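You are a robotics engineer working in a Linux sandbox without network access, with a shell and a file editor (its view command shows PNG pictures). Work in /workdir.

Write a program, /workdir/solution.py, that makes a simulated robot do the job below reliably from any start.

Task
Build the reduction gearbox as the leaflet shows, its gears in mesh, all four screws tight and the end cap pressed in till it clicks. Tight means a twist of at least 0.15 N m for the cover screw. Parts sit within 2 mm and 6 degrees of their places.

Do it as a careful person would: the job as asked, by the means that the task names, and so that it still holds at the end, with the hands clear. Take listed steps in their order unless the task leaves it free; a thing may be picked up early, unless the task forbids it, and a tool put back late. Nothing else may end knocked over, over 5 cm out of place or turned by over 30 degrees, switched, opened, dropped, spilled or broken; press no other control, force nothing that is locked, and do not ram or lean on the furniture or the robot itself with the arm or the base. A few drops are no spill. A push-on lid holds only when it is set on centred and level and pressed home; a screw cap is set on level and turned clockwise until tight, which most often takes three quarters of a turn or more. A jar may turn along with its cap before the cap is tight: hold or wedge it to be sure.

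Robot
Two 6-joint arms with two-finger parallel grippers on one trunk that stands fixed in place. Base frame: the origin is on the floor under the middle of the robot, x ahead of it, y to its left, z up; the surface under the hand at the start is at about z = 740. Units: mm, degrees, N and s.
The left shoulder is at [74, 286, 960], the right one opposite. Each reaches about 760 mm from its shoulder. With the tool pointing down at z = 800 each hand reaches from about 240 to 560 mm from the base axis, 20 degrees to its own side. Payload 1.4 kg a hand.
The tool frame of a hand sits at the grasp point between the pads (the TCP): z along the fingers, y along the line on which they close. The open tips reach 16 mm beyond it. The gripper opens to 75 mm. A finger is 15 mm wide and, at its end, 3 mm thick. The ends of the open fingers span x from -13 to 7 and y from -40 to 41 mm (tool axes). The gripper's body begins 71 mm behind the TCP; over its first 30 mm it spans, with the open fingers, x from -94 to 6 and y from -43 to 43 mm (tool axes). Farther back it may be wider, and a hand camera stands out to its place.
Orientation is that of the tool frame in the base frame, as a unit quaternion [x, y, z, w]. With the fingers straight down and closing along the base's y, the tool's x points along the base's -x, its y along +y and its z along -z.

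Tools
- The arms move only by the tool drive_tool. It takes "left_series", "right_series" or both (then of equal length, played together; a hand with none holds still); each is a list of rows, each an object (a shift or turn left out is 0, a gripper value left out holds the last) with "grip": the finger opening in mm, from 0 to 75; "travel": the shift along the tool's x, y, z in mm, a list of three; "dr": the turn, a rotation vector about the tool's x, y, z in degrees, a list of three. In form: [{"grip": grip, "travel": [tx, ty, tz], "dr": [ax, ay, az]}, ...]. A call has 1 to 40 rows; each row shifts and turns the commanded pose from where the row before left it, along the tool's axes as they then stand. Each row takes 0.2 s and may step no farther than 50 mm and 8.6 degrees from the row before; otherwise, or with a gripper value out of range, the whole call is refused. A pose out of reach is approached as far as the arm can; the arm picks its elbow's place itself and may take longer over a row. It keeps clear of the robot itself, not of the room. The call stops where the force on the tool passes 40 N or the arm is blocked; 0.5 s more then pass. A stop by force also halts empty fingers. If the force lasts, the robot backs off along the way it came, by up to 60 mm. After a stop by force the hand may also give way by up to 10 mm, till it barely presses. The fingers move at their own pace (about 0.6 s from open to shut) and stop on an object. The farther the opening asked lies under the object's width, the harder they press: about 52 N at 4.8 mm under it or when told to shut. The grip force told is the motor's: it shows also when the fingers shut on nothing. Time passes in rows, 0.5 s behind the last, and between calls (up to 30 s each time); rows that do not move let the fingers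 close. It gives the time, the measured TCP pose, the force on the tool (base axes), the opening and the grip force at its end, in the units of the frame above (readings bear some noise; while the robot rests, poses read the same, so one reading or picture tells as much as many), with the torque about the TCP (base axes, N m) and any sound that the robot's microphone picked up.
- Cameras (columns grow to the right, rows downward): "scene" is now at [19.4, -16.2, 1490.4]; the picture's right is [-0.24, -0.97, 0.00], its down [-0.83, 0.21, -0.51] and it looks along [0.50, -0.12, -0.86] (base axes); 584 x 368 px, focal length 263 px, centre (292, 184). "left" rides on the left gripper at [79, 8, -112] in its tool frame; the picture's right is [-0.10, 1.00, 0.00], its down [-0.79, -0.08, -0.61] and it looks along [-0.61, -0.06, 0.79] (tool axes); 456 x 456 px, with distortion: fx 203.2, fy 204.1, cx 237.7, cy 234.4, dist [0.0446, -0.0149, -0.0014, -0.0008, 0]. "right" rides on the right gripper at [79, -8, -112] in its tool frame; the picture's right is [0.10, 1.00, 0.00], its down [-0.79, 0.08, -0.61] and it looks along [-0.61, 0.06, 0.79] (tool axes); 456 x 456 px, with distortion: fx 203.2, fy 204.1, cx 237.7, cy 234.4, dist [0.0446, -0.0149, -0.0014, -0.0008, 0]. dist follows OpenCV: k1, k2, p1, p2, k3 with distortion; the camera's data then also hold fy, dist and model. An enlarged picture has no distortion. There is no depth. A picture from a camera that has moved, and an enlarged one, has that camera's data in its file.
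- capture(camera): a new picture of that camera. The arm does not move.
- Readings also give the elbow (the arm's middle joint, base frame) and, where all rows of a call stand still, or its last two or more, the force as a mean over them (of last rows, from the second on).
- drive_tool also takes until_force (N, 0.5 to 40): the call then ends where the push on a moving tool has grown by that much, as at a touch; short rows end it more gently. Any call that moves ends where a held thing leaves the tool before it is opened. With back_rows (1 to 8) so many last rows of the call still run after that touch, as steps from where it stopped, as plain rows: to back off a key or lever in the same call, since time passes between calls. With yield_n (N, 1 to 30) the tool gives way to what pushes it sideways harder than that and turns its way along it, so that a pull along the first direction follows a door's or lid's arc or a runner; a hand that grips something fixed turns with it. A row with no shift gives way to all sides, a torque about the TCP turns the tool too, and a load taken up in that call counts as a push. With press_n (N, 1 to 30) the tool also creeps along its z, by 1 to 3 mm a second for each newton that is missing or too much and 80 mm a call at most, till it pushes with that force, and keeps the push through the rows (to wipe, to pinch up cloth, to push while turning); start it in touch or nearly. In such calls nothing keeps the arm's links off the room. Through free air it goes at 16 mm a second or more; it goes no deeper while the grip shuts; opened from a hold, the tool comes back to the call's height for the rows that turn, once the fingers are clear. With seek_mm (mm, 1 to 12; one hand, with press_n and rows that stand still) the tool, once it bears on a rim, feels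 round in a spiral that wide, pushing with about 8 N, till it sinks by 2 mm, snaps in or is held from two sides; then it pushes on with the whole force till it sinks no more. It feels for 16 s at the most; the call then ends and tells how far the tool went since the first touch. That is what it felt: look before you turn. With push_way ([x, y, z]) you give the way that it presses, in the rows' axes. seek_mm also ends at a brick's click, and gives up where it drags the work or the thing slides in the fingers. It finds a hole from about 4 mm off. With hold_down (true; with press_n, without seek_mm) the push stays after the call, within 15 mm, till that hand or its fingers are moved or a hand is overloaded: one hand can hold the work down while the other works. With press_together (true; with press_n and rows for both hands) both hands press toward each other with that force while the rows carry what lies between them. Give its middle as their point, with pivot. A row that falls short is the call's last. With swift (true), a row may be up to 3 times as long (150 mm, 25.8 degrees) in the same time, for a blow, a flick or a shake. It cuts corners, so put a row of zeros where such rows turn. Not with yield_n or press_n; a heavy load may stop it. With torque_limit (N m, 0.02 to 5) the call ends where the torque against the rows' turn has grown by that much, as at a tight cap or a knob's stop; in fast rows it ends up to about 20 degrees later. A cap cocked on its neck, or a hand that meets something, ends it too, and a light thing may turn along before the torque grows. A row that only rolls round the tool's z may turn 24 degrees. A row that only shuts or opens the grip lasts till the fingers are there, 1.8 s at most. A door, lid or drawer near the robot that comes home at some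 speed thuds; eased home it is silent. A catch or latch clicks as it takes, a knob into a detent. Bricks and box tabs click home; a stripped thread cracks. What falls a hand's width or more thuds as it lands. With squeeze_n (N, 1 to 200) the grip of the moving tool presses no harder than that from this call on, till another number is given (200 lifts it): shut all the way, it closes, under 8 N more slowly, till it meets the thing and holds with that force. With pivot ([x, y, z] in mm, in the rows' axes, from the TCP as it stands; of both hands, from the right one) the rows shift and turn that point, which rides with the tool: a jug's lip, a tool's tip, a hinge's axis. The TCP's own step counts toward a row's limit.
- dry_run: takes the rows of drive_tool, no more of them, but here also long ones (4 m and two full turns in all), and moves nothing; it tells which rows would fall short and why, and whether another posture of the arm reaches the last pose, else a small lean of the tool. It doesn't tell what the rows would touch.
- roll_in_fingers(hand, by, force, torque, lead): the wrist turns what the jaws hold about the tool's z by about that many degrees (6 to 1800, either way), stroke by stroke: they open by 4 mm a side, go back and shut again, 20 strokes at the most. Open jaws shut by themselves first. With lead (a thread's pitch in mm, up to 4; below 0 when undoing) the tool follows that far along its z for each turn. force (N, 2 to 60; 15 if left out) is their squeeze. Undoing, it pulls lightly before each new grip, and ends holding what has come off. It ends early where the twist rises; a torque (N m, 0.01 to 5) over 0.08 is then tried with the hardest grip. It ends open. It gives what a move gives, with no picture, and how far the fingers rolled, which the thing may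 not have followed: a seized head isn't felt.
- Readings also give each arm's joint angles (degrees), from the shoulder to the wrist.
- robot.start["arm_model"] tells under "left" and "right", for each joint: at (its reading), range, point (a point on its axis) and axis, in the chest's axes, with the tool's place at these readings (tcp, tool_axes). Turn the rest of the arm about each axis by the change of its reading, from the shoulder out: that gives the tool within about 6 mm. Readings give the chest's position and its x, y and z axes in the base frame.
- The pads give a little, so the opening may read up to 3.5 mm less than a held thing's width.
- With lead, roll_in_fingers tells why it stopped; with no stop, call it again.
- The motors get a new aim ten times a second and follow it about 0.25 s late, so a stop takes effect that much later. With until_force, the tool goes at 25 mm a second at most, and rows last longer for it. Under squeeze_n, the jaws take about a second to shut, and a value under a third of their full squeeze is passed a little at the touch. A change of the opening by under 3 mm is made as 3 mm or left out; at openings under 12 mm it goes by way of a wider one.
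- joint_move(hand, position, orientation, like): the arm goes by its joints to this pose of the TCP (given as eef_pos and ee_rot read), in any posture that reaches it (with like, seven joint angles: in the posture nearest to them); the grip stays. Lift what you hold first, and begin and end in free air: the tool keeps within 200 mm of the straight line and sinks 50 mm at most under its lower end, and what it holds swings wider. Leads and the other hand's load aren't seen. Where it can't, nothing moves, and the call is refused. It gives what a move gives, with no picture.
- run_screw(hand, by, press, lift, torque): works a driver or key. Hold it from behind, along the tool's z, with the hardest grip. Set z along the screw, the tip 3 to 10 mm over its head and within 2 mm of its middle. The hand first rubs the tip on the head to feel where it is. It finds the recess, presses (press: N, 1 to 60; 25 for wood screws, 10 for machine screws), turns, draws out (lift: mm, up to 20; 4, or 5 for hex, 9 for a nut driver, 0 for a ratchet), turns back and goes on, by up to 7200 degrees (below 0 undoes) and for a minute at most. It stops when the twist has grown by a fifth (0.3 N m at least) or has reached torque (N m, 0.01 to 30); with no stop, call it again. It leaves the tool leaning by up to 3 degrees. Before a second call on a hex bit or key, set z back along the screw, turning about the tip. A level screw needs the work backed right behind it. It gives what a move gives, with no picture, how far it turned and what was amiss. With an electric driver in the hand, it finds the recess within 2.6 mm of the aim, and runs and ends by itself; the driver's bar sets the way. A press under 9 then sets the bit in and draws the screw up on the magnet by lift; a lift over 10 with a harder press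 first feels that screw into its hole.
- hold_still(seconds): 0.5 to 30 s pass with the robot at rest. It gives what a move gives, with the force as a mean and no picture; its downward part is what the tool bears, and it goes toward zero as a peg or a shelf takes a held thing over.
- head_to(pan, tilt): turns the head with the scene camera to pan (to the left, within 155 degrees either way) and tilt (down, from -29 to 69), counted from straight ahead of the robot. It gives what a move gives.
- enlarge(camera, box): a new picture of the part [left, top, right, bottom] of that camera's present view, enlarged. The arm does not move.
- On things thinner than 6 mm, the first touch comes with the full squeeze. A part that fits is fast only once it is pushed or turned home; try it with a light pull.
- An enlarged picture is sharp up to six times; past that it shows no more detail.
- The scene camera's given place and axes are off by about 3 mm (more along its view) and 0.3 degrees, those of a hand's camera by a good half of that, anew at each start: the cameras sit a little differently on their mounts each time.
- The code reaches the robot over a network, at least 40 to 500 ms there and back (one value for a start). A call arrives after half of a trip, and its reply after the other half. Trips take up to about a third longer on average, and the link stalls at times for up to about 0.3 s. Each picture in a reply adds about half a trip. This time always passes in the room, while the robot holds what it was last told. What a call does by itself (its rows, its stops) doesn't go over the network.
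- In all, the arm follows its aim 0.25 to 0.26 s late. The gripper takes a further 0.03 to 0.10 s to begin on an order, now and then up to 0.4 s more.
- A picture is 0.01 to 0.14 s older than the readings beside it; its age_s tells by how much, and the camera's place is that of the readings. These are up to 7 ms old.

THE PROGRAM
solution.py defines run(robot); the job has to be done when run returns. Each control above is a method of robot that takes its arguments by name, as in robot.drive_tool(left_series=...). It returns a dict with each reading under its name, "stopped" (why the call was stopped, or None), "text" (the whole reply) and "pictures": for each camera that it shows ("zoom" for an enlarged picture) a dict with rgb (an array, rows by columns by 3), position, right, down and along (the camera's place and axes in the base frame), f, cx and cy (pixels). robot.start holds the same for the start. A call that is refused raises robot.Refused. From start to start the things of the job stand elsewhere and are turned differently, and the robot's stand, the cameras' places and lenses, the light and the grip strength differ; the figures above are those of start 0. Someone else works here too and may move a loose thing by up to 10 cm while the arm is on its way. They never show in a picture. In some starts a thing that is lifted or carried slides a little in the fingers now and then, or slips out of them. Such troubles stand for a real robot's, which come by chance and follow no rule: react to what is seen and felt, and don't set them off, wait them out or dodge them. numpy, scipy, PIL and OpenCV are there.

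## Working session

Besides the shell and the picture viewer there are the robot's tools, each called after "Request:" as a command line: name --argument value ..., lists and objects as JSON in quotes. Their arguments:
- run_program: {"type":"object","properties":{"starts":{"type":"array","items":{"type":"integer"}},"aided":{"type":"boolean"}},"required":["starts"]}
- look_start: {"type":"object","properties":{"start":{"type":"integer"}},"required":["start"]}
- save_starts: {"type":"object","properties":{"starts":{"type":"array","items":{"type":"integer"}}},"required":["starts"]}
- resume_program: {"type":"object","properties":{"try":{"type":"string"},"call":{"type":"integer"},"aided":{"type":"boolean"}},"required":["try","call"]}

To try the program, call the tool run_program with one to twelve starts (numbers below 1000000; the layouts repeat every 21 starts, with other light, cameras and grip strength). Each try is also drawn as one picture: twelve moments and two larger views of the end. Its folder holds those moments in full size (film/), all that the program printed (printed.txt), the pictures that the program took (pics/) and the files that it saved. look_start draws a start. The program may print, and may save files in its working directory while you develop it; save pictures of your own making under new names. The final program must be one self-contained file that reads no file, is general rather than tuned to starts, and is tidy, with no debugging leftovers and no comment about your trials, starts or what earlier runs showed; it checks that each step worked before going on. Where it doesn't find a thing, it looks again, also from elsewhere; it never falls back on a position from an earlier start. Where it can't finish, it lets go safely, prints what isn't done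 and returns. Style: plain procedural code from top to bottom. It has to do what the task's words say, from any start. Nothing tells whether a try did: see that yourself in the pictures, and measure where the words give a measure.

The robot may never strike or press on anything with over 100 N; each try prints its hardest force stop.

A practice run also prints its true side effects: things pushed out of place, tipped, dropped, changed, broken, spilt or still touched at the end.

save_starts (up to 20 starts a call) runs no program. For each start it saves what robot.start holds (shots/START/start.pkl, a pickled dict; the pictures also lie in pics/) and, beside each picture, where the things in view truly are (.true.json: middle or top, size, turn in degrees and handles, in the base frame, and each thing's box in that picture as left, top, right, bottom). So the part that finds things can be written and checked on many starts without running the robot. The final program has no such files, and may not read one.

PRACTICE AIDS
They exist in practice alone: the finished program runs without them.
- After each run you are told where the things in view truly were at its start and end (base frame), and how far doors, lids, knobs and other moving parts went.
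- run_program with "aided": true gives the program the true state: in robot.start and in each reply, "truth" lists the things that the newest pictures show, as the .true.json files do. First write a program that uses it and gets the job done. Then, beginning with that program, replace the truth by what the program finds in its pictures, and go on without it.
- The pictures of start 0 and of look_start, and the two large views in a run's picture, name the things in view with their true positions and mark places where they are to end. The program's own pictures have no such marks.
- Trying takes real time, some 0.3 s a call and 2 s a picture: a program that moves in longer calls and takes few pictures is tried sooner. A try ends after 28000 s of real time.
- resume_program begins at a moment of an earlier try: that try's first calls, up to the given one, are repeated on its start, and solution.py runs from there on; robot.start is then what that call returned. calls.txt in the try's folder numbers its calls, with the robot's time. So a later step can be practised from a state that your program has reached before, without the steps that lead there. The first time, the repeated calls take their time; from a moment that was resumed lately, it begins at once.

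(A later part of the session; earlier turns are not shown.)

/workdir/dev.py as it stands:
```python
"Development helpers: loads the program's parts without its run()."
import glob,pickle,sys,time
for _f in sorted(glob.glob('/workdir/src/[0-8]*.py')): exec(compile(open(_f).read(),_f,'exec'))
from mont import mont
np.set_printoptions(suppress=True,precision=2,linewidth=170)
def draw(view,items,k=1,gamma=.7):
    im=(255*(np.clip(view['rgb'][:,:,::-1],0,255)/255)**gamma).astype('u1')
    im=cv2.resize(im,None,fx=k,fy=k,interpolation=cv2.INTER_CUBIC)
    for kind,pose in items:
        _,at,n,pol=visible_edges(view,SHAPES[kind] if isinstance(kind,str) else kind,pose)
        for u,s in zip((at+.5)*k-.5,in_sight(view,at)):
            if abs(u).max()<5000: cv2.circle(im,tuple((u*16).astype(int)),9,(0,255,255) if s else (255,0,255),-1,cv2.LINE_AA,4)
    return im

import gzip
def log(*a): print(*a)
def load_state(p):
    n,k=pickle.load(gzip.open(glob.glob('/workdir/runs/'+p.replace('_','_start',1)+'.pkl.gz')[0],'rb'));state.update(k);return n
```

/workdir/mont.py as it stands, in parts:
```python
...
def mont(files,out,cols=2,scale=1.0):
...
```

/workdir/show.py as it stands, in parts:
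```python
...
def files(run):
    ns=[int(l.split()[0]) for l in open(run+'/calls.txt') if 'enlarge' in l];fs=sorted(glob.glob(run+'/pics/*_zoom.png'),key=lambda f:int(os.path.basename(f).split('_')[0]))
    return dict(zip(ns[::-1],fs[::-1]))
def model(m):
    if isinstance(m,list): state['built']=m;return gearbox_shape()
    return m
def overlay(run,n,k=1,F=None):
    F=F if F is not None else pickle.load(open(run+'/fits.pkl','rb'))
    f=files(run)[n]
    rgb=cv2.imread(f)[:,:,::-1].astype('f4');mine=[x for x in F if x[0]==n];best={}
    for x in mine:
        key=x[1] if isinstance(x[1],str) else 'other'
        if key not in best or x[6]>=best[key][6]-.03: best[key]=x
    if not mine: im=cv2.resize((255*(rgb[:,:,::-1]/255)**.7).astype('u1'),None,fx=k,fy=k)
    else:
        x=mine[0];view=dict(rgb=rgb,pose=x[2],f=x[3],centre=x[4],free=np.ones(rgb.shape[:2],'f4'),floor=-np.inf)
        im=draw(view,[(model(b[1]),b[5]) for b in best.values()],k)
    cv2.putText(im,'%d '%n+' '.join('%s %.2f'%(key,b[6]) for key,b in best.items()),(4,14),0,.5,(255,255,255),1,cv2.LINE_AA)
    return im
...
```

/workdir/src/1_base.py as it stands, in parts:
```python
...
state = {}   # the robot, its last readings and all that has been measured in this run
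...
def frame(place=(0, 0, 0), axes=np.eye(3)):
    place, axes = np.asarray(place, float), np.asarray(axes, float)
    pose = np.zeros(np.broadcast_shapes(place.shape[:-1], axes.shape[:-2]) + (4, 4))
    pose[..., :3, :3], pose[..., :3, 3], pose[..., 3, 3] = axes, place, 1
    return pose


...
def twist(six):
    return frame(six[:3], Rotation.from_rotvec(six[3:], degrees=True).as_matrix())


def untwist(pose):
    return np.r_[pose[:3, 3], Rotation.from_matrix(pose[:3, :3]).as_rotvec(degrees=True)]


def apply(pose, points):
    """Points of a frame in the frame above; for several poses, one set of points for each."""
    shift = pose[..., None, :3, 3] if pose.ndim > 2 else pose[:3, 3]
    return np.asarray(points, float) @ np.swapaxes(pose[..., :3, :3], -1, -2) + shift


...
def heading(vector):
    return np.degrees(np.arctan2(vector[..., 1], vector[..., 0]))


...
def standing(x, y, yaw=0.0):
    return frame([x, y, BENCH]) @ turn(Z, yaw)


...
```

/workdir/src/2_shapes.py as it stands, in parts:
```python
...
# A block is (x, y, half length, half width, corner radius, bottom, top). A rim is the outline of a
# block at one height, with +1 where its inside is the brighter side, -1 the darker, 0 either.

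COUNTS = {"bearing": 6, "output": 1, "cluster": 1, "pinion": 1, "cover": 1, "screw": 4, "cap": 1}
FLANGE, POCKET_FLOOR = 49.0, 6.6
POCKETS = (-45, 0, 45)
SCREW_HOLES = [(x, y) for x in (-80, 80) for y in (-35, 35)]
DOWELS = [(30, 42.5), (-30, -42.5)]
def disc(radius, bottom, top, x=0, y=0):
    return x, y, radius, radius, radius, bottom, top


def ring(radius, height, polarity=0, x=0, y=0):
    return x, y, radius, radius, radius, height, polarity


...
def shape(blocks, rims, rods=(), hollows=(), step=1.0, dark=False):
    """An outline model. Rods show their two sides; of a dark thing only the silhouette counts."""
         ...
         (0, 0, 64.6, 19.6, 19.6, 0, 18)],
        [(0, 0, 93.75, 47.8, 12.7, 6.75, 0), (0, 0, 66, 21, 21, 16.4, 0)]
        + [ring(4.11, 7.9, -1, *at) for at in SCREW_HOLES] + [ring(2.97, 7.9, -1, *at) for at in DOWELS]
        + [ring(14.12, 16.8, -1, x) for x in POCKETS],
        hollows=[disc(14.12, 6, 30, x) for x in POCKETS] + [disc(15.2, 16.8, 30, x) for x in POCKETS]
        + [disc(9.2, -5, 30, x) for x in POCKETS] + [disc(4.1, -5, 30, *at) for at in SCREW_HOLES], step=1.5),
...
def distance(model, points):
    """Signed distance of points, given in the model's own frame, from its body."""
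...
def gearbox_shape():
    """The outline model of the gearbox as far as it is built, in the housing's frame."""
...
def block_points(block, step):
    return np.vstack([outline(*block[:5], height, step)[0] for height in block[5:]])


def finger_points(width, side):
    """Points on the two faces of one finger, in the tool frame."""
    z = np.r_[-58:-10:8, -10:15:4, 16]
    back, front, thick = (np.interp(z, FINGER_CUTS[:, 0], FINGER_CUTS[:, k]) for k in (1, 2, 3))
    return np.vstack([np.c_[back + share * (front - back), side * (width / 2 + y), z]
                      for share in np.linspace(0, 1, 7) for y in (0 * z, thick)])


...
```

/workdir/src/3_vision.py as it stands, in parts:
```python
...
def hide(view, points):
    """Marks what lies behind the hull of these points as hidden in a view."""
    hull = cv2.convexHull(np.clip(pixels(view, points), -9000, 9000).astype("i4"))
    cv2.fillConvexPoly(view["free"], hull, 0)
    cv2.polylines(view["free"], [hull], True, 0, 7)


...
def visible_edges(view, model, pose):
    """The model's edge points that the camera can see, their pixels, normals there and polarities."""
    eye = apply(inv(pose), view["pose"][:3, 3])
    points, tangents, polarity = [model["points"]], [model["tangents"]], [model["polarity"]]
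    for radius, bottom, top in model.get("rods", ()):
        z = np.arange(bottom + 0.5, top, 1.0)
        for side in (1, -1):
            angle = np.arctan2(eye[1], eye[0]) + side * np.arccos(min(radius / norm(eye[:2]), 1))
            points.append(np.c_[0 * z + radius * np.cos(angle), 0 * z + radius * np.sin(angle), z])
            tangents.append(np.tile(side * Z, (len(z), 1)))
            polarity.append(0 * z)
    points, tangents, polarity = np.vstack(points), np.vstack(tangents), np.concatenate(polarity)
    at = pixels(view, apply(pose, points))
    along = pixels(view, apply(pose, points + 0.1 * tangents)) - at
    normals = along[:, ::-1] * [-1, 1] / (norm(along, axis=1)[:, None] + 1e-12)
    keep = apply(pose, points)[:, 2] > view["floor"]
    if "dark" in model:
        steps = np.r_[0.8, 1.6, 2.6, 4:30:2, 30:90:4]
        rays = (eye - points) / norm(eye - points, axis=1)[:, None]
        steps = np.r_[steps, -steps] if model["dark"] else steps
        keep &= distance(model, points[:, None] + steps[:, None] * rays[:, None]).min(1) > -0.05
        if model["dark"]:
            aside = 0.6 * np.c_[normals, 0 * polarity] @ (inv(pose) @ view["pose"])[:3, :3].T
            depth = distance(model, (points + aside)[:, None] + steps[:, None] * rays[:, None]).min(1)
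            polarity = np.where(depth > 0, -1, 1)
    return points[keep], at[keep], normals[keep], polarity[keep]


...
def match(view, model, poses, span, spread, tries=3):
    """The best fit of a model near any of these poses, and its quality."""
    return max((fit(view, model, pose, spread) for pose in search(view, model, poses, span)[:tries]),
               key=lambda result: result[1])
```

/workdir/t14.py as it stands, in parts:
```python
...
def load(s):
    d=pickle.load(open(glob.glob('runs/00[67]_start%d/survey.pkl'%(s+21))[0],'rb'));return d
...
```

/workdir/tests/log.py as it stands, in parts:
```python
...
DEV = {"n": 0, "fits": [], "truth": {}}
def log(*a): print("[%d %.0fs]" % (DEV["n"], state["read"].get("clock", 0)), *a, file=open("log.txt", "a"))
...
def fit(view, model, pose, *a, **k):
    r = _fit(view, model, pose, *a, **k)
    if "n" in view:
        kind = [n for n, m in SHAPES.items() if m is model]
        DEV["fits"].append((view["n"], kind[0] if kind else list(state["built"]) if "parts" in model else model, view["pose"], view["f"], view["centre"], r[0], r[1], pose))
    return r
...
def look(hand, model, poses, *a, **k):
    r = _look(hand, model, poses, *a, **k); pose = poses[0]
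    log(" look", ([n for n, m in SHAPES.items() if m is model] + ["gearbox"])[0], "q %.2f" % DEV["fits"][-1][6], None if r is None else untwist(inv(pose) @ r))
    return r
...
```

View /workdir/v/a.png

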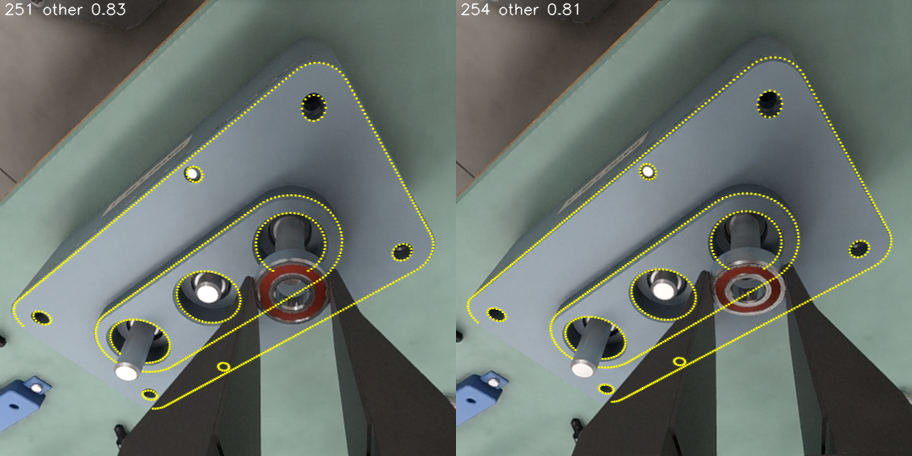

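```bash
cd /workdir; cat > refit.py <<'E'
"refit(run, n): rebuilds the view of a logged look (masks included, when logged)."
from show import *
def views(run):
    run=glob.glob('runs/'+run.replace('_','_start'))[0];F=pickle.load(open(run+'/fits.pkl','rb'));fs=files(run);out={}
    for x in F:
        if x[0] in out or x[0] not in fs: continue
        rgb=cv2.GaussianBlur(cv2.imread(fs[x[0]])[:,:,::-1].astype('f4'),(0,0),.7)
        free=np.ones(rgb.shape[:2],'f4')
        if len(x)>8: free=np.unpackbits(x[8])[:free.size].reshape(free.shape).astype('f4')
        out[x[0]]=dict(rgb=rgb,pose=x[2],f=x[3],centre=x[4],free=free,floor=-np.inf),x[1],x[7],max((y for y in F if y[0]==x[0]),key=lambda y:y[6])
    return out
E
python - <<'E'
p='/workdir/tests/log.py';s=open(p).read()
s=s.replace('r[0], r[1], pose))','r[0], r[1], pose, np.packbits(view["free"] > 0.5) if not DEV["fits"] or DEV["fits"][-1][0] != view["n"] else None))')
s=s.replace('"q %.2f" % DEV["fits"][-1][6]','"q %.2f" % max(f[6] for f in DEV["fits"][-3:] if f[0] == DEV["n"])')
open(p,'w').write(s)
p='/workdir/src/2_shapes.py';s=open(p).read()
s=s.replace('''# block at one height, with +1 where its inside is the brighter side, -1 the darker, 0 either.
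''','''# block at one height, with +1 where its inside is the brighter side, -1 the darker, 0 either.
# The two rims of a CHAMFER are easily mixed up, so they count only where they hide what is behind.

CHAMFER = 2''')
s=s.replace('''        [(0, 0, 93.75, 47.8, 12.7, 6.75, 0), (0, 0, 66, 21, 21, 16.4, 0)]
        + [ring(4.11, 7.9, -1, *at) for at in SCREW_HOLES] + [ring(2.97, 7.9, -1, *at) for at in DOWELS]
        + [ring(14.12, 16.8, -1, x) for x in POCKETS],
''','''        [(0, 0, *size, CHAMFER) for size in ((93.75, 47.8, 12.7, 0.35), (93.75, 47.8, 12.7, 6.75), (92.7, 46.8, 12, 7.9),
                                             (66, 21, 21, 16.4), (64.6, 19.6, 19.6, 18))]
        + [ring(4.11, 7.9, -1, *at) for at in SCREW_HOLES] + [ring(2.97, 7.9, 0, *at) for at in DOWELS]
        + [ring(*size, CHAMFER, x) for x in POCKETS for size in ((14.12, 16.8), (15.2, 18))],
''')
open(p,'w').write(s)
p='/workdir/src/3_vision.py';s=open(p).read()
s=s.replace('''        steps = np.r_[steps, -steps] if model["dark"] else steps
        keep &= distance(model, points[:, None] + steps[:, None] * rays[:, None]).min(1) > -0.05
        if model["dark"]:
''','''        steps = np.r_[steps, -steps] if model["dark"] else steps
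        keep &= distance(model, points[:, None] + steps[:, None] * rays[:, None]).min(1) > -0.05
        chamfer = keep & (polarity == CHAMFER)
        keep[chamfer] = distance(model, points[chamfer, None] - steps[:4, None] * rays[chamfer, None]).min(1) > -0.05
        polarity = np.where(chamfer, 0, polarity)
        if model["dark"]:
''')
open(p,'w').write(s)
E
cat > t23.py <<'E'
from refit import *
load_state('021_35/covered');ims=[]
V=views('022_35');L,lens=state['mount']['left'],state['lens']
for n,(v,m,start,old) in V.items():
    if not isinstance(m,list) or n>313: continue
    state['built']=m[:7];M=gearbox_shape();T=v['pose']@inv(L);held=n not in (261,282,312)
    for side in (1,-1):
        f=finger_points(26.6 if held else 33,side)
        for part in (f[:,2]>=-11,f[:,2]<=-9): hide(v,apply(T,f[part]))
    hide(v,apply(T,block_points((-44,0,51,60,5,-75,-56),20)))
    if held: hide(v,apply(T,block_points(disc(15,9,19),4)))
    H=standing(*apply(old[5],Z*FLANGE)[:2],heading(old[5][:3,0]))
    r=[match(v,M,[H@twist([a,b,0,0,0,0])],6,(6,6,5,.7,.7,2)) for a,b in ((0,0),(2,-2))]
    c=frame(Z*60)
    print(n,'old',untwist(inv(H@c)@old[5]@c).round(1),'new',*['%s %.2f'%(untwist(inv(H@c)@p@c).round(1),q) for p,q in r])
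    if n in (251,276,303): ims.append(draw(v,[(M,r[0][0])]))
mont(ims,'v/a.png',3,1)
E
python t23.py; cat mont.py
```

```text
244 old [ 0.2  0.2 -0.6 -1.2  0.8  0. ] new [ 0.2  1.   0.4 -0.8  0.4  0.1] 0.76 [ 0.2  1.   0.4 -0.8  0.4  0.1] 0.75
245 old [ 0.1  0.3 -1.  -1.3  0.7  0. ] new [ 0.1  0.9  0.1 -0.6  0.5 -0. ] 0.75 [ 0.1  1.   0.2 -0.7  0.5 -0. ] 0.76
247 old [ 0.2  0.2 -0.9 -1.2  0.8  0. ] new [ 0.9  1.3  0.8 -0.2 -0.1  0.2] 0.73 [ 0.2  0.8 -0.2 -0.8  0.4  0.1] 0.71
249 old [ 0.2  0.2 -0.8 -1.3  1.   0. ] new [ 1.   1.4  1.1 -0.3  0.1  0.2] 0.76 [ 1.   1.4  1.  -0.2  0.1  0.2] 0.75
251 old [ 0.2  0.2 -1.4 -1.2  0.8  0. ] new [ 0.9  1.3  0.5 -0.2  0.   0.2] 0.76 [ 0.9  1.3  0.5 -0.2  0.   0.2] 0.76
254 old [-0.  -0.  -0.7  0.2 -0.2  0. ] new [-0.   0.1 -0.7 -0.1 -0.  -0.1] 0.74 [-0.   0.1 -0.7 -0.1 -0.  -0.1] 0.74
256 old [-0.1 -0.1 -2.7  0.4 -0.3  0. ] new [-0.1 -0.  -2.6  0.2 -0.2 -0.1] 0.74 [-0.1 -0.  -2.6  0.2 -0.2 -0.1] 0.74
261 old [ 0.1  0.2 -0.8 -1.2  0.8  0. ] new [ 0.8  1.3  1.3 -0.2  0.1  0.2] 0.74 [ 0.8  1.3  1.3 -0.3  0.1  0.2] 0.73
273 old [ 0.   0.   0.3 -0.2  0.2  0. ] new [ 0.1  0.1  0.3 -0.4  0.3 -0. ] 0.77 [ 0.1  0.2  0.3 -0.4  0.2 -0. ] 0.77
274 old [ 0.   0.   0.7 -0.   0.1  0. ] new [ 0.1  0.   0.4 -0.4  0.2 -0.1] 0.76 [ 0.1  0.   0.4 -0.4  0.2 -0.1] 0.75
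276 old [ 0.   0.   0.9 -0.2  0.1  0. ] new [ 0.1  0.   0.7 -0.5  0.2 -0.1] 0.68 [ 0.1  0.1  0.8 -0.5  0.2 -0.1] 0.68
282 old [ 0.1  0.1  0.1 -0.4  0.4  0. ] new [-0.6  0.7  1.  -0.4 -0.4  0.6] 0.76 [-0.6  0.8  1.1 -0.5 -0.5  0.7] 0.76
294 old [-0.   0.   1.1 -0.2 -0.  -0. ] new [-0.2  0.5  1.3 -0.1  0.  -0.3] 0.49 [-0.   0.6  1.4 -0.1  0.  -0.3] 0.51
295 old [-0.   0.1  1.1 -0.3 -0.1 -0. ] new [-0.1  0.7  1.6 -0.1 -0.  -0.3] 0.52 [-0.2  0.6  1.4 -0.1  0.  -0.4] 0.51
297 old [-0.1  0.   0.7 -0.2 -0.7 -0. ] new [ 1.   0.2  0.9 -0.1 -0.2 -0.4] 0.48 [ 1.5  0.5  1.2 -0.2  0.2 -0.7] 0.50
299 old [ 0.   0.   1.  -0.   0.1  0. ] new [-0.8 -0.2  0.3  0.5  0.  -0.2] 0.45 [-0.   0.4  1.2 -0.2  0.2 -0.4] 0.53
301 old [-0.1  0.   1.3 -0.2 -0.8 -0. ] new [ 0.4 -0.   0.9  0.1 -0.3 -0.5] 0.51 [ 0.1 -0.3  0.4  0.6  0.  -0.8] 0.44
303 old [ 0.   0.   1.  -0.   0.2  0. ] new [-0.6  0.1  0.7  0.2 -0.4  0.1] 0.51 [ 0.1  0.4  1.3 -0.2  0.2 -0.3] 0.54
307 old [ 0.   0.1  1.3 -0.3  0.1  0. ] new [-0.5  0.2  1.  -0.   0.2 -0.5] 0.66 [-0.5  0.3  1.1 -0.   0.1 -0.4] 0.67
312 old [-0.   0.   1.4 -0.1 -0.1 -0. ] new [ 0.2  0.6  1.8 -0.2  0.1 -0.3] 0.44 [ 0.2  0.6  1.8 -0.2  0.1 -0.3] 0.44
import sys,cv2,numpy as np
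def mont(files,out,cols=2,scale=1.0):
    ims=[cv2.imread(f) if isinstance(f,str) else f for f in files]
    ims=[cv2.resize(i,None,fx=scale,fy=scale,interpolation=cv2.INTER_CUBIC if scale>1 else cv2.INTER_AREA) for i in ims]
    h=max(i.shape[0] for i in ims); w=max(i.shape[1] for i in ims)
    rows=(len(ims)+cols-1)//cols
    M=np.zeros((rows*h,cols*w,3),np.uint8)
    for k,i in enumerate(ims):
        M[k//cols*h:k//cols*h+i.shape[0],k%cols*w:k%cols*w+i.shape[1]]=i
        if isinstance(files[k],str): cv2.putText(M,files[k].split('/')[-1][:-4],(k%cols*w+3,k//cols*h+12),0,0.4,(0,255,255),1)
    cv2.imwrite(out,M)
if __name__=='__main__':
    mont(sys.argv[4:],sys.argv[1],int(sys.argv[2]),float(sys.argv[3]))
```

View /workdir/v/a.png

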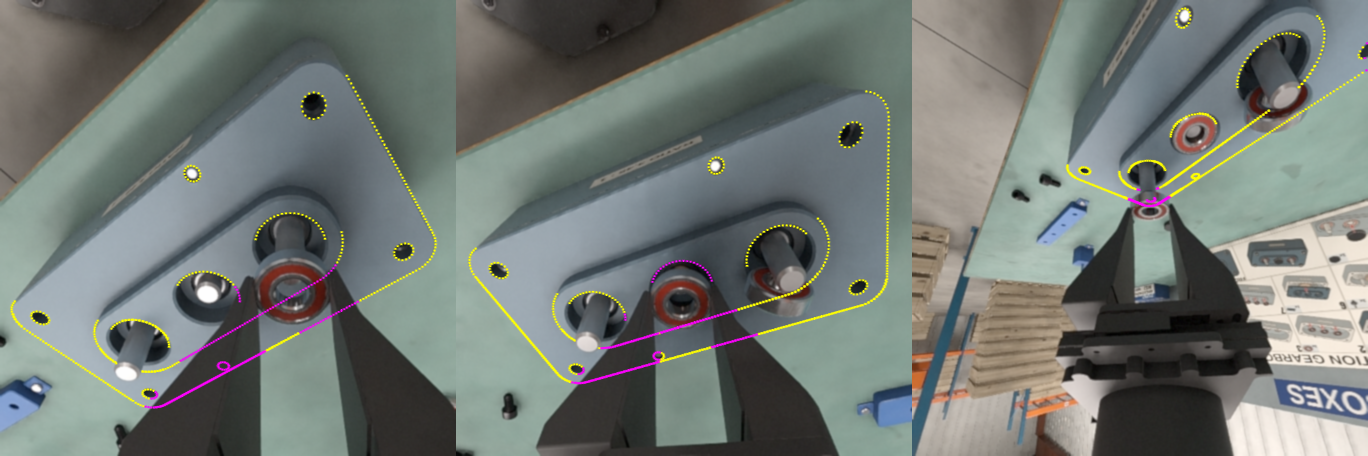

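```bash
cd /workdir; ls; wc -l src/* tests/*; cat src/1_base.py src/2_shapes.py
```

```text
arm0.py
build.py
dev.py
fits23.pkl
fits24.pkl
fits44.pkl
head.py
kin.py
kin0.py
layouts.py
mont.py
pics
refit.py
runs
shape.py
shots
show.py
solution.py
src
start0
t1.py
t10.py
t11.py
t12.py
t13.py
t14.py
t15.py
t16.py
t17.py
t18.py
t19.py
t2.py
t20.py
t21.py
t22.py
t23.py
t3.py
t3b.py
t4.py
t5.py
t6.py
t7.py
t8.py
t9.py
tests
v
vis0.py
  192 src/1_base.py
  146 src/2_shapes.py
  190 src/3_vision.py
  210 src/4_survey.py
  214 src/5_motion.py
  270 src/6_grasps.py
   45 tests/a.py
   20 tests/b.py
   19 tests/c.py
   24 tests/c0.py
   22 tests/d.py
   84 tests/log.py
 1436 total
"""Builds the reduction gearbox of the leaflet.

The head camera maps the bench. The hand cameras fit outline models of the parts, first to
calibrate the arms and then to guide every grasp and every insertion. Lengths are in mm, angles
in degrees, and a pose is a 4 x 4 matrix in the base frame.
"""
import cv2
import numpy as np
from numpy.linalg import inv, norm
from scipy.optimize import least_squares
from scipy.spatial.transform import Rotation

X, Y, Z = np.eye(3)
BENCH = 740.0
SIDE = {"left": 1, "right": -1}
LIMITS = np.array([[-148, 173], [-88, 118], [2, 175], [-88, 88], [2, 178], [-118, 118]], float)
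STIFFNESS = np.radians([250, 250, 250, 11, 11, 9.5])   # of the joints, in N m a degree

state = {}   # the robot, its last readings and all that has been measured in this run


class Trouble(Exception):
    """A check has failed."""


def require(condition, trouble):
    if not condition:
        raise Trouble(trouble)


# ---------------------------------------------------------------- poses

def frame(place=(0, 0, 0), axes=np.eye(3)):
    place, axes = np.asarray(place, float), np.asarray(axes, float)
    pose = np.zeros(np.broadcast_shapes(place.shape[:-1], axes.shape[:-2]) + (4, 4))
    pose[..., :3, :3], pose[..., :3, 3], pose[..., 3, 3] = axes, place, 1
    return pose


def turn(axis, degrees):
    """The pose (or poses) that turns about a unit axis."""
    vectors = np.radians(degrees)[..., None] * axis
    axes = Rotation.from_rotvec(vectors.reshape(-1, 3)).as_matrix()
    return frame(axes=axes.reshape(vectors.shape[:-1] + (3, 3)))


def twist(six):
    return frame(six[:3], Rotation.from_rotvec(six[3:], degrees=True).as_matrix())


def untwist(pose):
    return np.r_[pose[:3, 3], Rotation.from_matrix(pose[:3, :3]).as_rotvec(degrees=True)]


def apply(pose, points):
    """Points of a frame in the frame above; for several poses, one set of points for each."""
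    shift = pose[..., None, :3, 3] if pose.ndim > 2 else pose[:3, 3]
    return np.asarray(points, float) @ np.swapaxes(pose[..., :3, :3], -1, -2) + shift


def raised(pose, height):
    return frame(np.asarray(height, float)[..., None] * Z) @ pose


def heading(vector):
    return np.degrees(np.arctan2(vector[..., 1], vector[..., 0]))


def lean(pose):
    return np.degrees(np.arccos(np.clip(pose[..., 2, 2], -1, 1)))


def standing(x, y, yaw=0.0):
    return frame([x, y, BENCH]) @ turn(Z, yaw)


def pointing(azimuth, tilt):
    """Tool axes with a level closing line; the fingers lean from straight down toward the azimuth."""
    return turn(Z, azimuth) @ turn(Y, 180 - np.asarray(tilt, float))


# ---------------------------------------------------------------- kinematics

def arm_base(hand):
    return np.array([60, 300 * SIDE[hand], 960.0])


def forward(hand, joints):
    s, q = SIDE[hand], np.moveaxis(np.asarray(joints, float), -1, 0)
    return (frame(arm_base(hand)) @ turn(Z, -s * q[0]) @ frame([20, 0, 0]) @ turn(Y, q[1])
            @ frame([0, 0, 264]) @ turn(Y, q[2]) @ frame([-60, 0, 245]) @ turn(Y, q[3])
            @ frame([0, 0, 73.9]) @ turn(X, s * (90 - q[4])) @ turn(Z, -s * q[5]) @ frame([44.2, 0, 166.3]))


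def inverse(hand, pose):
    """Joint angles for tool poses, and the room left to the nearest limit of reach or angle."""
    s, axes = SIDE[hand], pose[..., :3, :3]
    wrist = pose[..., :3, 3] - axes @ [44.2, 0, 166.3] - arm_base(hand)
    swing = heading(wrist)
    local = turn(Z, -swing)[..., :3, :3] @ axes
    side = np.arcsin(np.clip(-local[..., 1, 2], -1, 1))
    pitch = np.arctan2(local[..., 0, 2], local[..., 2, 2]) % (2 * np.pi)
    roll = np.arctan2(local[..., 1, 0], local[..., 1, 1])
    out = np.hypot(wrist[..., 0], wrist[..., 1]) - 20 - 73.9 * np.sin(pitch)
    up = wrist[..., 2] - 73.9 * np.cos(pitch)
    span, forearm = np.hypot(out, up), np.hypot(60, 245)
    bend = np.arccos(np.clip((span ** 2 - 264 ** 2 - forearm ** 2) / (2 * 264 * forearm), -1, 1))
    shoulder = np.arctan2(out, up) - np.arctan2(forearm * np.sin(bend), 264 + forearm * np.cos(bend))
    elbow = bend + np.arctan2(60, 245)
    joints = np.degrees(np.stack([-s * np.radians(swing), shoulder, elbow, pitch - shoulder - elbow,
                                  np.pi / 2 - s * side, -s * roll], -1))
    angle_room = np.minimum(joints - LIMITS[:, 0], LIMITS[:, 1] - joints).min(-1)
    return joints, np.minimum(2 * angle_room, 264 + forearm - span)


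def room(hand, pose):
    """How far tool poses are from the arm's limits, given the offsets of its joint readings."""
    joints, left = inverse(hand, pose)
    joints = joints - state["offsets"][hand]
    return np.minimum(left, 2 * np.minimum(joints - LIMITS[:, 0], LIMITS[:, 1] - joints).min(-1))


def jacobian(hand, pose):
    """For each joint, the tool's shift in metres and its turn in radians for a radian of it."""
    joints = inverse(hand, pose)[0]
    here = forward(hand, joints)
    moves = np.array([untwist(inv(here) @ moved) for moved in forward(hand, joints + 0.01 * np.eye(6))])
    return np.c_[moves[:, :3] @ here[:3, :3].T * np.degrees(0.1), moves[:, 3:] @ here[:3, :3].T * 100]


def straining(hand, pose, load):
    """What to command so that the soft arm stands at a pose and exerts a force and a torque there."""
    return shifted_joints(hand, pose, jacobian(hand, pose) @ load / STIFFNESS)


# ---------------------------------------------------------------- readings and plain moves

def call(control, **arguments):
    reply = getattr(state["robot"], control)(**arguments)
    state["read"].update(reply)
    return reply


def read_pose(hand):
    read = state["read"]
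    return frame(read[hand + "_eef_pos"], Rotation.from_quat(read[hand + "_ee_rot"]).as_matrix())


def opening(hand):
    return state["read"][hand + "_opening"]


def shifted_joints(hand, pose, offsets):
    joints = inverse(hand, pose)[0]
    return forward(hand, joints + offsets) @ inv(forward(hand, joints)) @ pose


def tool(hand):
    """Where the tool truly is."""
    return shifted_joints(hand, read_pose(hand), state["offsets"][hand])


def drive(hand, poses, grip=None, step=40.0, rest=0, start=None, **options):
    """Takes the tool through the poses on straight lines, and then rests for some rows. The rows
    count from where the tool is, which makes up for its lag, or else from a commanded start."""
    rows, here = [], read_pose(hand) if start is None else shifted_joints(hand, start, -state["offsets"][hand])
    for pose in poses:
        goal = shifted_joints(hand, pose, -state["offsets"][hand])
        shift, spin = goal[:3, 3] - here[:3, 3], untwist(inv(here) @ goal)[3:]
        count = int(max(norm(shift) / step, norm(spin) / 8)) + 1
        for _ in range(count):
            row = np.r_[shift @ here[:3, :3], spin] / count
            rows.append({"travel": row[:3].tolist(), "dr": row[3:].tolist()})
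            here = here @ twist(row)
    rows += [{} for _ in range(rest)]
    if grip is not None:
        rows[0]["grip"] = float(np.clip(grip, 0, 75))
    for first in range(0, len(rows), 40):
        reply = call("drive_tool", **{hand + "_series": rows[first:first + 40]}, **options)
        if reply["stopped"]:
            break
    return reply


def move(hand, poses, **options):
    """A drive that is meant to meet nothing hard and to lose nothing."""
    stopped = drive(hand, poses, rest=1, **options)["stopped"]
    require(not stopped, stopped)


def set_grip(hand, width, **options):
    return drive(hand, [], grip=width, rest=1, **options)


# ---------------------------------------------------------------- shapes of the parts
# A block is (x, y, half length, half width, corner radius, bottom, top). A rim is the outline of a
# block at one height, with +1 where its inside is the brighter side, -1 the darker, 0 either.
# The two rims of a CHAMFER are easily mixed up, so they count only where they hide what is behind.

CHAMFER = 2
COUNTS = {"bearing": 6, "output": 1, "cluster": 1, "pinion": 1, "cover": 1, "screw": 4, "cap": 1}
FLANGE, POCKET_FLOOR = 49.0, 6.6
POCKETS = (-45, 0, 45)
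SCREW_HOLES = [(x, y) for x in (-80, 80) for y in (-35, 35)]
DOWELS = [(30, 42.5), (-30, -42.5)]


def disc(radius, bottom, top, x=0, y=0):
    return x, y, radius, radius, radius, bottom, top


def ring(radius, height, polarity=0, x=0, y=0):
    return x, y, radius, radius, radius, height, polarity


def outline(x, y, half_x, half_y, radius, height, step):
    """Points and counter-clockwise tangents round a rectangle with round corners."""
    points, normals = [], []
    for k, signs in enumerate(((1, 1), (-1, 1), (-1, -1), (1, -1))):
        corner = np.multiply(signs, [half_x - radius, half_y - radius])
        count = max(4, int(1.57 * radius / step))
        angles = (k + (np.arange(count) + 0.5) / count) * np.pi / 2
        normals.append(np.c_[np.cos(angles), np.sin(angles)])
        points.append(corner + radius * normals[-1])
        out = np.array([np.cos((k + 1) * np.pi / 2), np.sin((k + 1) * np.pi / 2)])
        along = np.arange(step / 2, 2 * abs(corner[k % 2]), step)
        normals.append(np.tile(out, (len(along), 1)))
        points.append(corner + radius * out + np.outer(along, [-out[1], out[0]]))
    points, normals = np.vstack(points) + [x, y], np.vstack(normals)
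    level = np.zeros(len(points))
    return np.c_[points, level + height], np.c_[-normals[:, 1], normals[:, 0], level]


def shape(blocks, rims, rods=(), hollows=(), step=1.0, dark=False):
    """An outline model. Rods show their two sides; of a dark thing only the silhouette counts."""
    lines = [outline(*rim[:6], step) for rim in rims]
    return {"blocks": blocks, "hollows": hollows, "rods": rods, "dark": dark,
            "points": np.vstack([points for points, _ in lines]),
            "tangents": np.vstack([tangents for _, tangents in lines]),
            "polarity": np.concatenate([[rim[6]] * len(line[0]) for rim, line in zip(rims, lines)])}


def shaft_shape(length, gears):
    """A shaft with gears, each given as (root radius, bottom, top) from the lowest up."""
    root, _, top = gears[-1]
    blocks = [disc(4.5, 0, length), disc(5.82, 1.4, length - 1.4), disc(8.55, 8, 45.5)]
    blocks += [disc(*gear) for gear in gears] + [disc(r + 4.4, low + 1.5, high - 2) for r, low, high in gears]
    rims = [ring(4.5, length), ring(5.82, length - 1.4), ring(8.55, 45.5), ring(root, top)]
    return shape(blocks, rims, [(5.82, 48.5, length - 2), (8.55, top + 1, 45), (8.55, 8.5, gears[0][1])])


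SHAPES = {
    "housing": shape(
        [(0, 0, 94, 48, 13, 0, FLANGE)] + [disc(2.95, 0, 56.7, *at) for at in DOWELS],
        [(0, 0, 94, 48, 13.2, FLANGE, 1), (0, 0, 82, 37, 34.4, FLANGE, -1)]
        + [ring(3.3, FLANGE, -1, *at) for at in SCREW_HOLES]
        + [ring(*size, x) for x in POCKETS for size in ((15.2, 13.5, -1), (14.1, POCKET_FLOOR, 1))],
        hollows=[(0, 0, 82, 37, 34.4, 13.5, 60)] + [disc(14.12, POCKET_FLOOR, 20, x) for x in POCKETS], step=2.0),
    "cover": shape(
        [(0, 0, 93.7, 47.8, 12.7, 0, 6.75), (0, 0, 92.7, 46.8, 12, 0, 7.9), (0, 0, 66, 21, 21, 0, 16.4),
         (0, 0, 64.6, 19.6, 19.6, 0, 18)],
        [(0, 0, *size, CHAMFER) for size in ((93.75, 47.8, 12.7, 0.35), (93.75, 47.8, 12.7, 6.75), (92.7, 46.8, 12, 7.9),
                                             (66, 21, 21, 16.4), (64.6, 19.6, 19.6, 18))]
        + [ring(4.11, 7.9, -1, *at) for at in SCREW_HOLES] + [ring(2.97, 7.9, 0, *at) for at in DOWELS]
        + [ring(*size, CHAMFER, x) for x in POCKETS for size in ((14.12, 16.8), (15.2, 18))],
        hollows=[disc(14.12, 6, 30, x) for x in POCKETS] + [disc(15.2, 16.8, 30, x) for x in POCKETS]
        + [disc(9.2, -5, 30, x) for x in POCKETS] + [disc(4.1, -5, 30, *at) for at in SCREW_HOLES], step=1.5),
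    "bearing": shape([disc(14, 1, 6.9), disc(13, 0, 8)], [ring(8.2, 8), ring(11.88, 8)], step=0.7),
    "cap": shape([disc(14, 0, 4), disc(17, 3.9, 10.8), disc(15.8, 4, 12)],
                 [ring(17, 10.8), ring(17, 3.9), ring(15.8, 12)], [(17, 4, 10.8)], dark=True),
    "screw": shape([disc(3.0, 0, 16), disc(3.8, 0.9, 16), disc(6.5, 16, 23.5), disc(6.0, 16, 24)],
                   [ring(3.0, 0), ring(3.8, 0.9), ring(6.5, 16), ring(6.5, 23.5), ring(6.0, 24)],
                   [(3.8, 1, 16), (6.5, 16, 23.5)], step=0.7, dark=True),
    "output": shaft_shape(80, [(26.5, 8.5, 21.1)]),
    "cluster": shaft_shape(55.5, [(13.05, 8.5, 21.1), (26.5, 24, 36.7)]),
    "pinion": shaft_shape(80, [(13.05, 24, 37)]),
}

# One finger's outline as the hand camera sees it, with y counted from the finger's inner face.
FINGER_EDGE = np.array([[6.28, 14.79, -30.04], [5.89, 7.59, -12.08], [5.66, 2.7, 16.15],
                        [4.99, 0.1, 15.39], [-6.12, -0.11, 14.41], [-28.46, 0.47, -11.46]])
# Its cross sections: z, x of the back, x of the front, thickness.
FINGER_CUTS = np.array([[-58, -94, 7, 25], [-43, -70, 7, 20], [-30, -49, 7, 15], [-12, -30, 6.5, 7.6],
                        [1, -19, 6.5, 5.4], [16, -6, 6, 2.7]])


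def block_distance(points, block):
    x, y, half_x, half_y, radius, bottom, top = block
    u, v = abs(points[..., 0] - x) - half_x + radius, abs(points[..., 1] - y) - half_y + radius
    flat = np.hypot(np.maximum(u, 0), np.maximum(v, 0)) + np.minimum(np.maximum(u, v), 0) - radius
    return np.maximum(flat, np.maximum(bottom - points[..., 2], points[..., 2] - top))


def distance(model, points):
    """Signed distance of points, given in the model's own frame, from its body."""
    if "parts" in model:
        return np.min([distance(part, apply(inv(seat), points)) for part, seat in model["parts"]], 0)
    gap = np.min([block_distance(points, block) for block in model["blocks"]], 0)
    for hollow in model["hollows"]:
        gap = np.maximum(gap, -block_distance(points, hollow))
    return gap


def gearbox_shape():
    """The outline model of the gearbox as far as it is built, in the housing's frame."""
    parts = [("housing", np.eye(4))] + state["built"]
    shown = ("cover" if "cover" in dict(parts) else "housing", "bearing")
    edged = [(SHAPES[kind], seat) for kind, seat in parts if kind in shown]
    return {"parts": [(SHAPES[kind], seat) for kind, seat in parts], "dark": False,
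            "points": np.vstack([apply(seat, model["points"]) for model, seat in edged]),
            "tangents": np.vstack([model["tangents"] @ seat[:3, :3].T for model, seat in edged]),
            "polarity": np.concatenate([model["polarity"] for model, _ in edged])}


def block_points(block, step):
    return np.vstack([outline(*block[:5], height, step)[0] for height in block[5:]])


def finger_points(width, side):
    """Points on the two faces of one finger, in the tool frame."""
    z = np.r_[-58:-10:8, -10:15:4, 16]
    back, front, thick = (np.interp(z, FINGER_CUTS[:, 0], FINGER_CUTS[:, k]) for k in (1, 2, 3))
    return np.vstack([np.c_[back + share * (front - back), side * (width / 2 + y), z]
                      for share in np.linspace(0, 1, 7) for y in (0 * z, thick)])


def both_fingers(width):
    return np.vstack([finger_points(width, 1), finger_points(width, -1)])


def body_blocks(hand):
    """The gripper's body, the wrist and the hand camera, in the tool frame."""
    return [(-44, 0, 51, 44, 5, -100, -58), (-44, 0, 36, 29, 5, -100, -58), (-44, 0, 21, 14, 5, -100, -58),
            disc(32, -170, -100, -44), (85, 8 * SIDE[hand], 15, 15, 2, -132, -102), (35, 0, 45, 8, 2, -126, -112)]


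def body_points(hand):
    return np.vstack([block_points(block, 14) for block in body_blocks(hand)])
```

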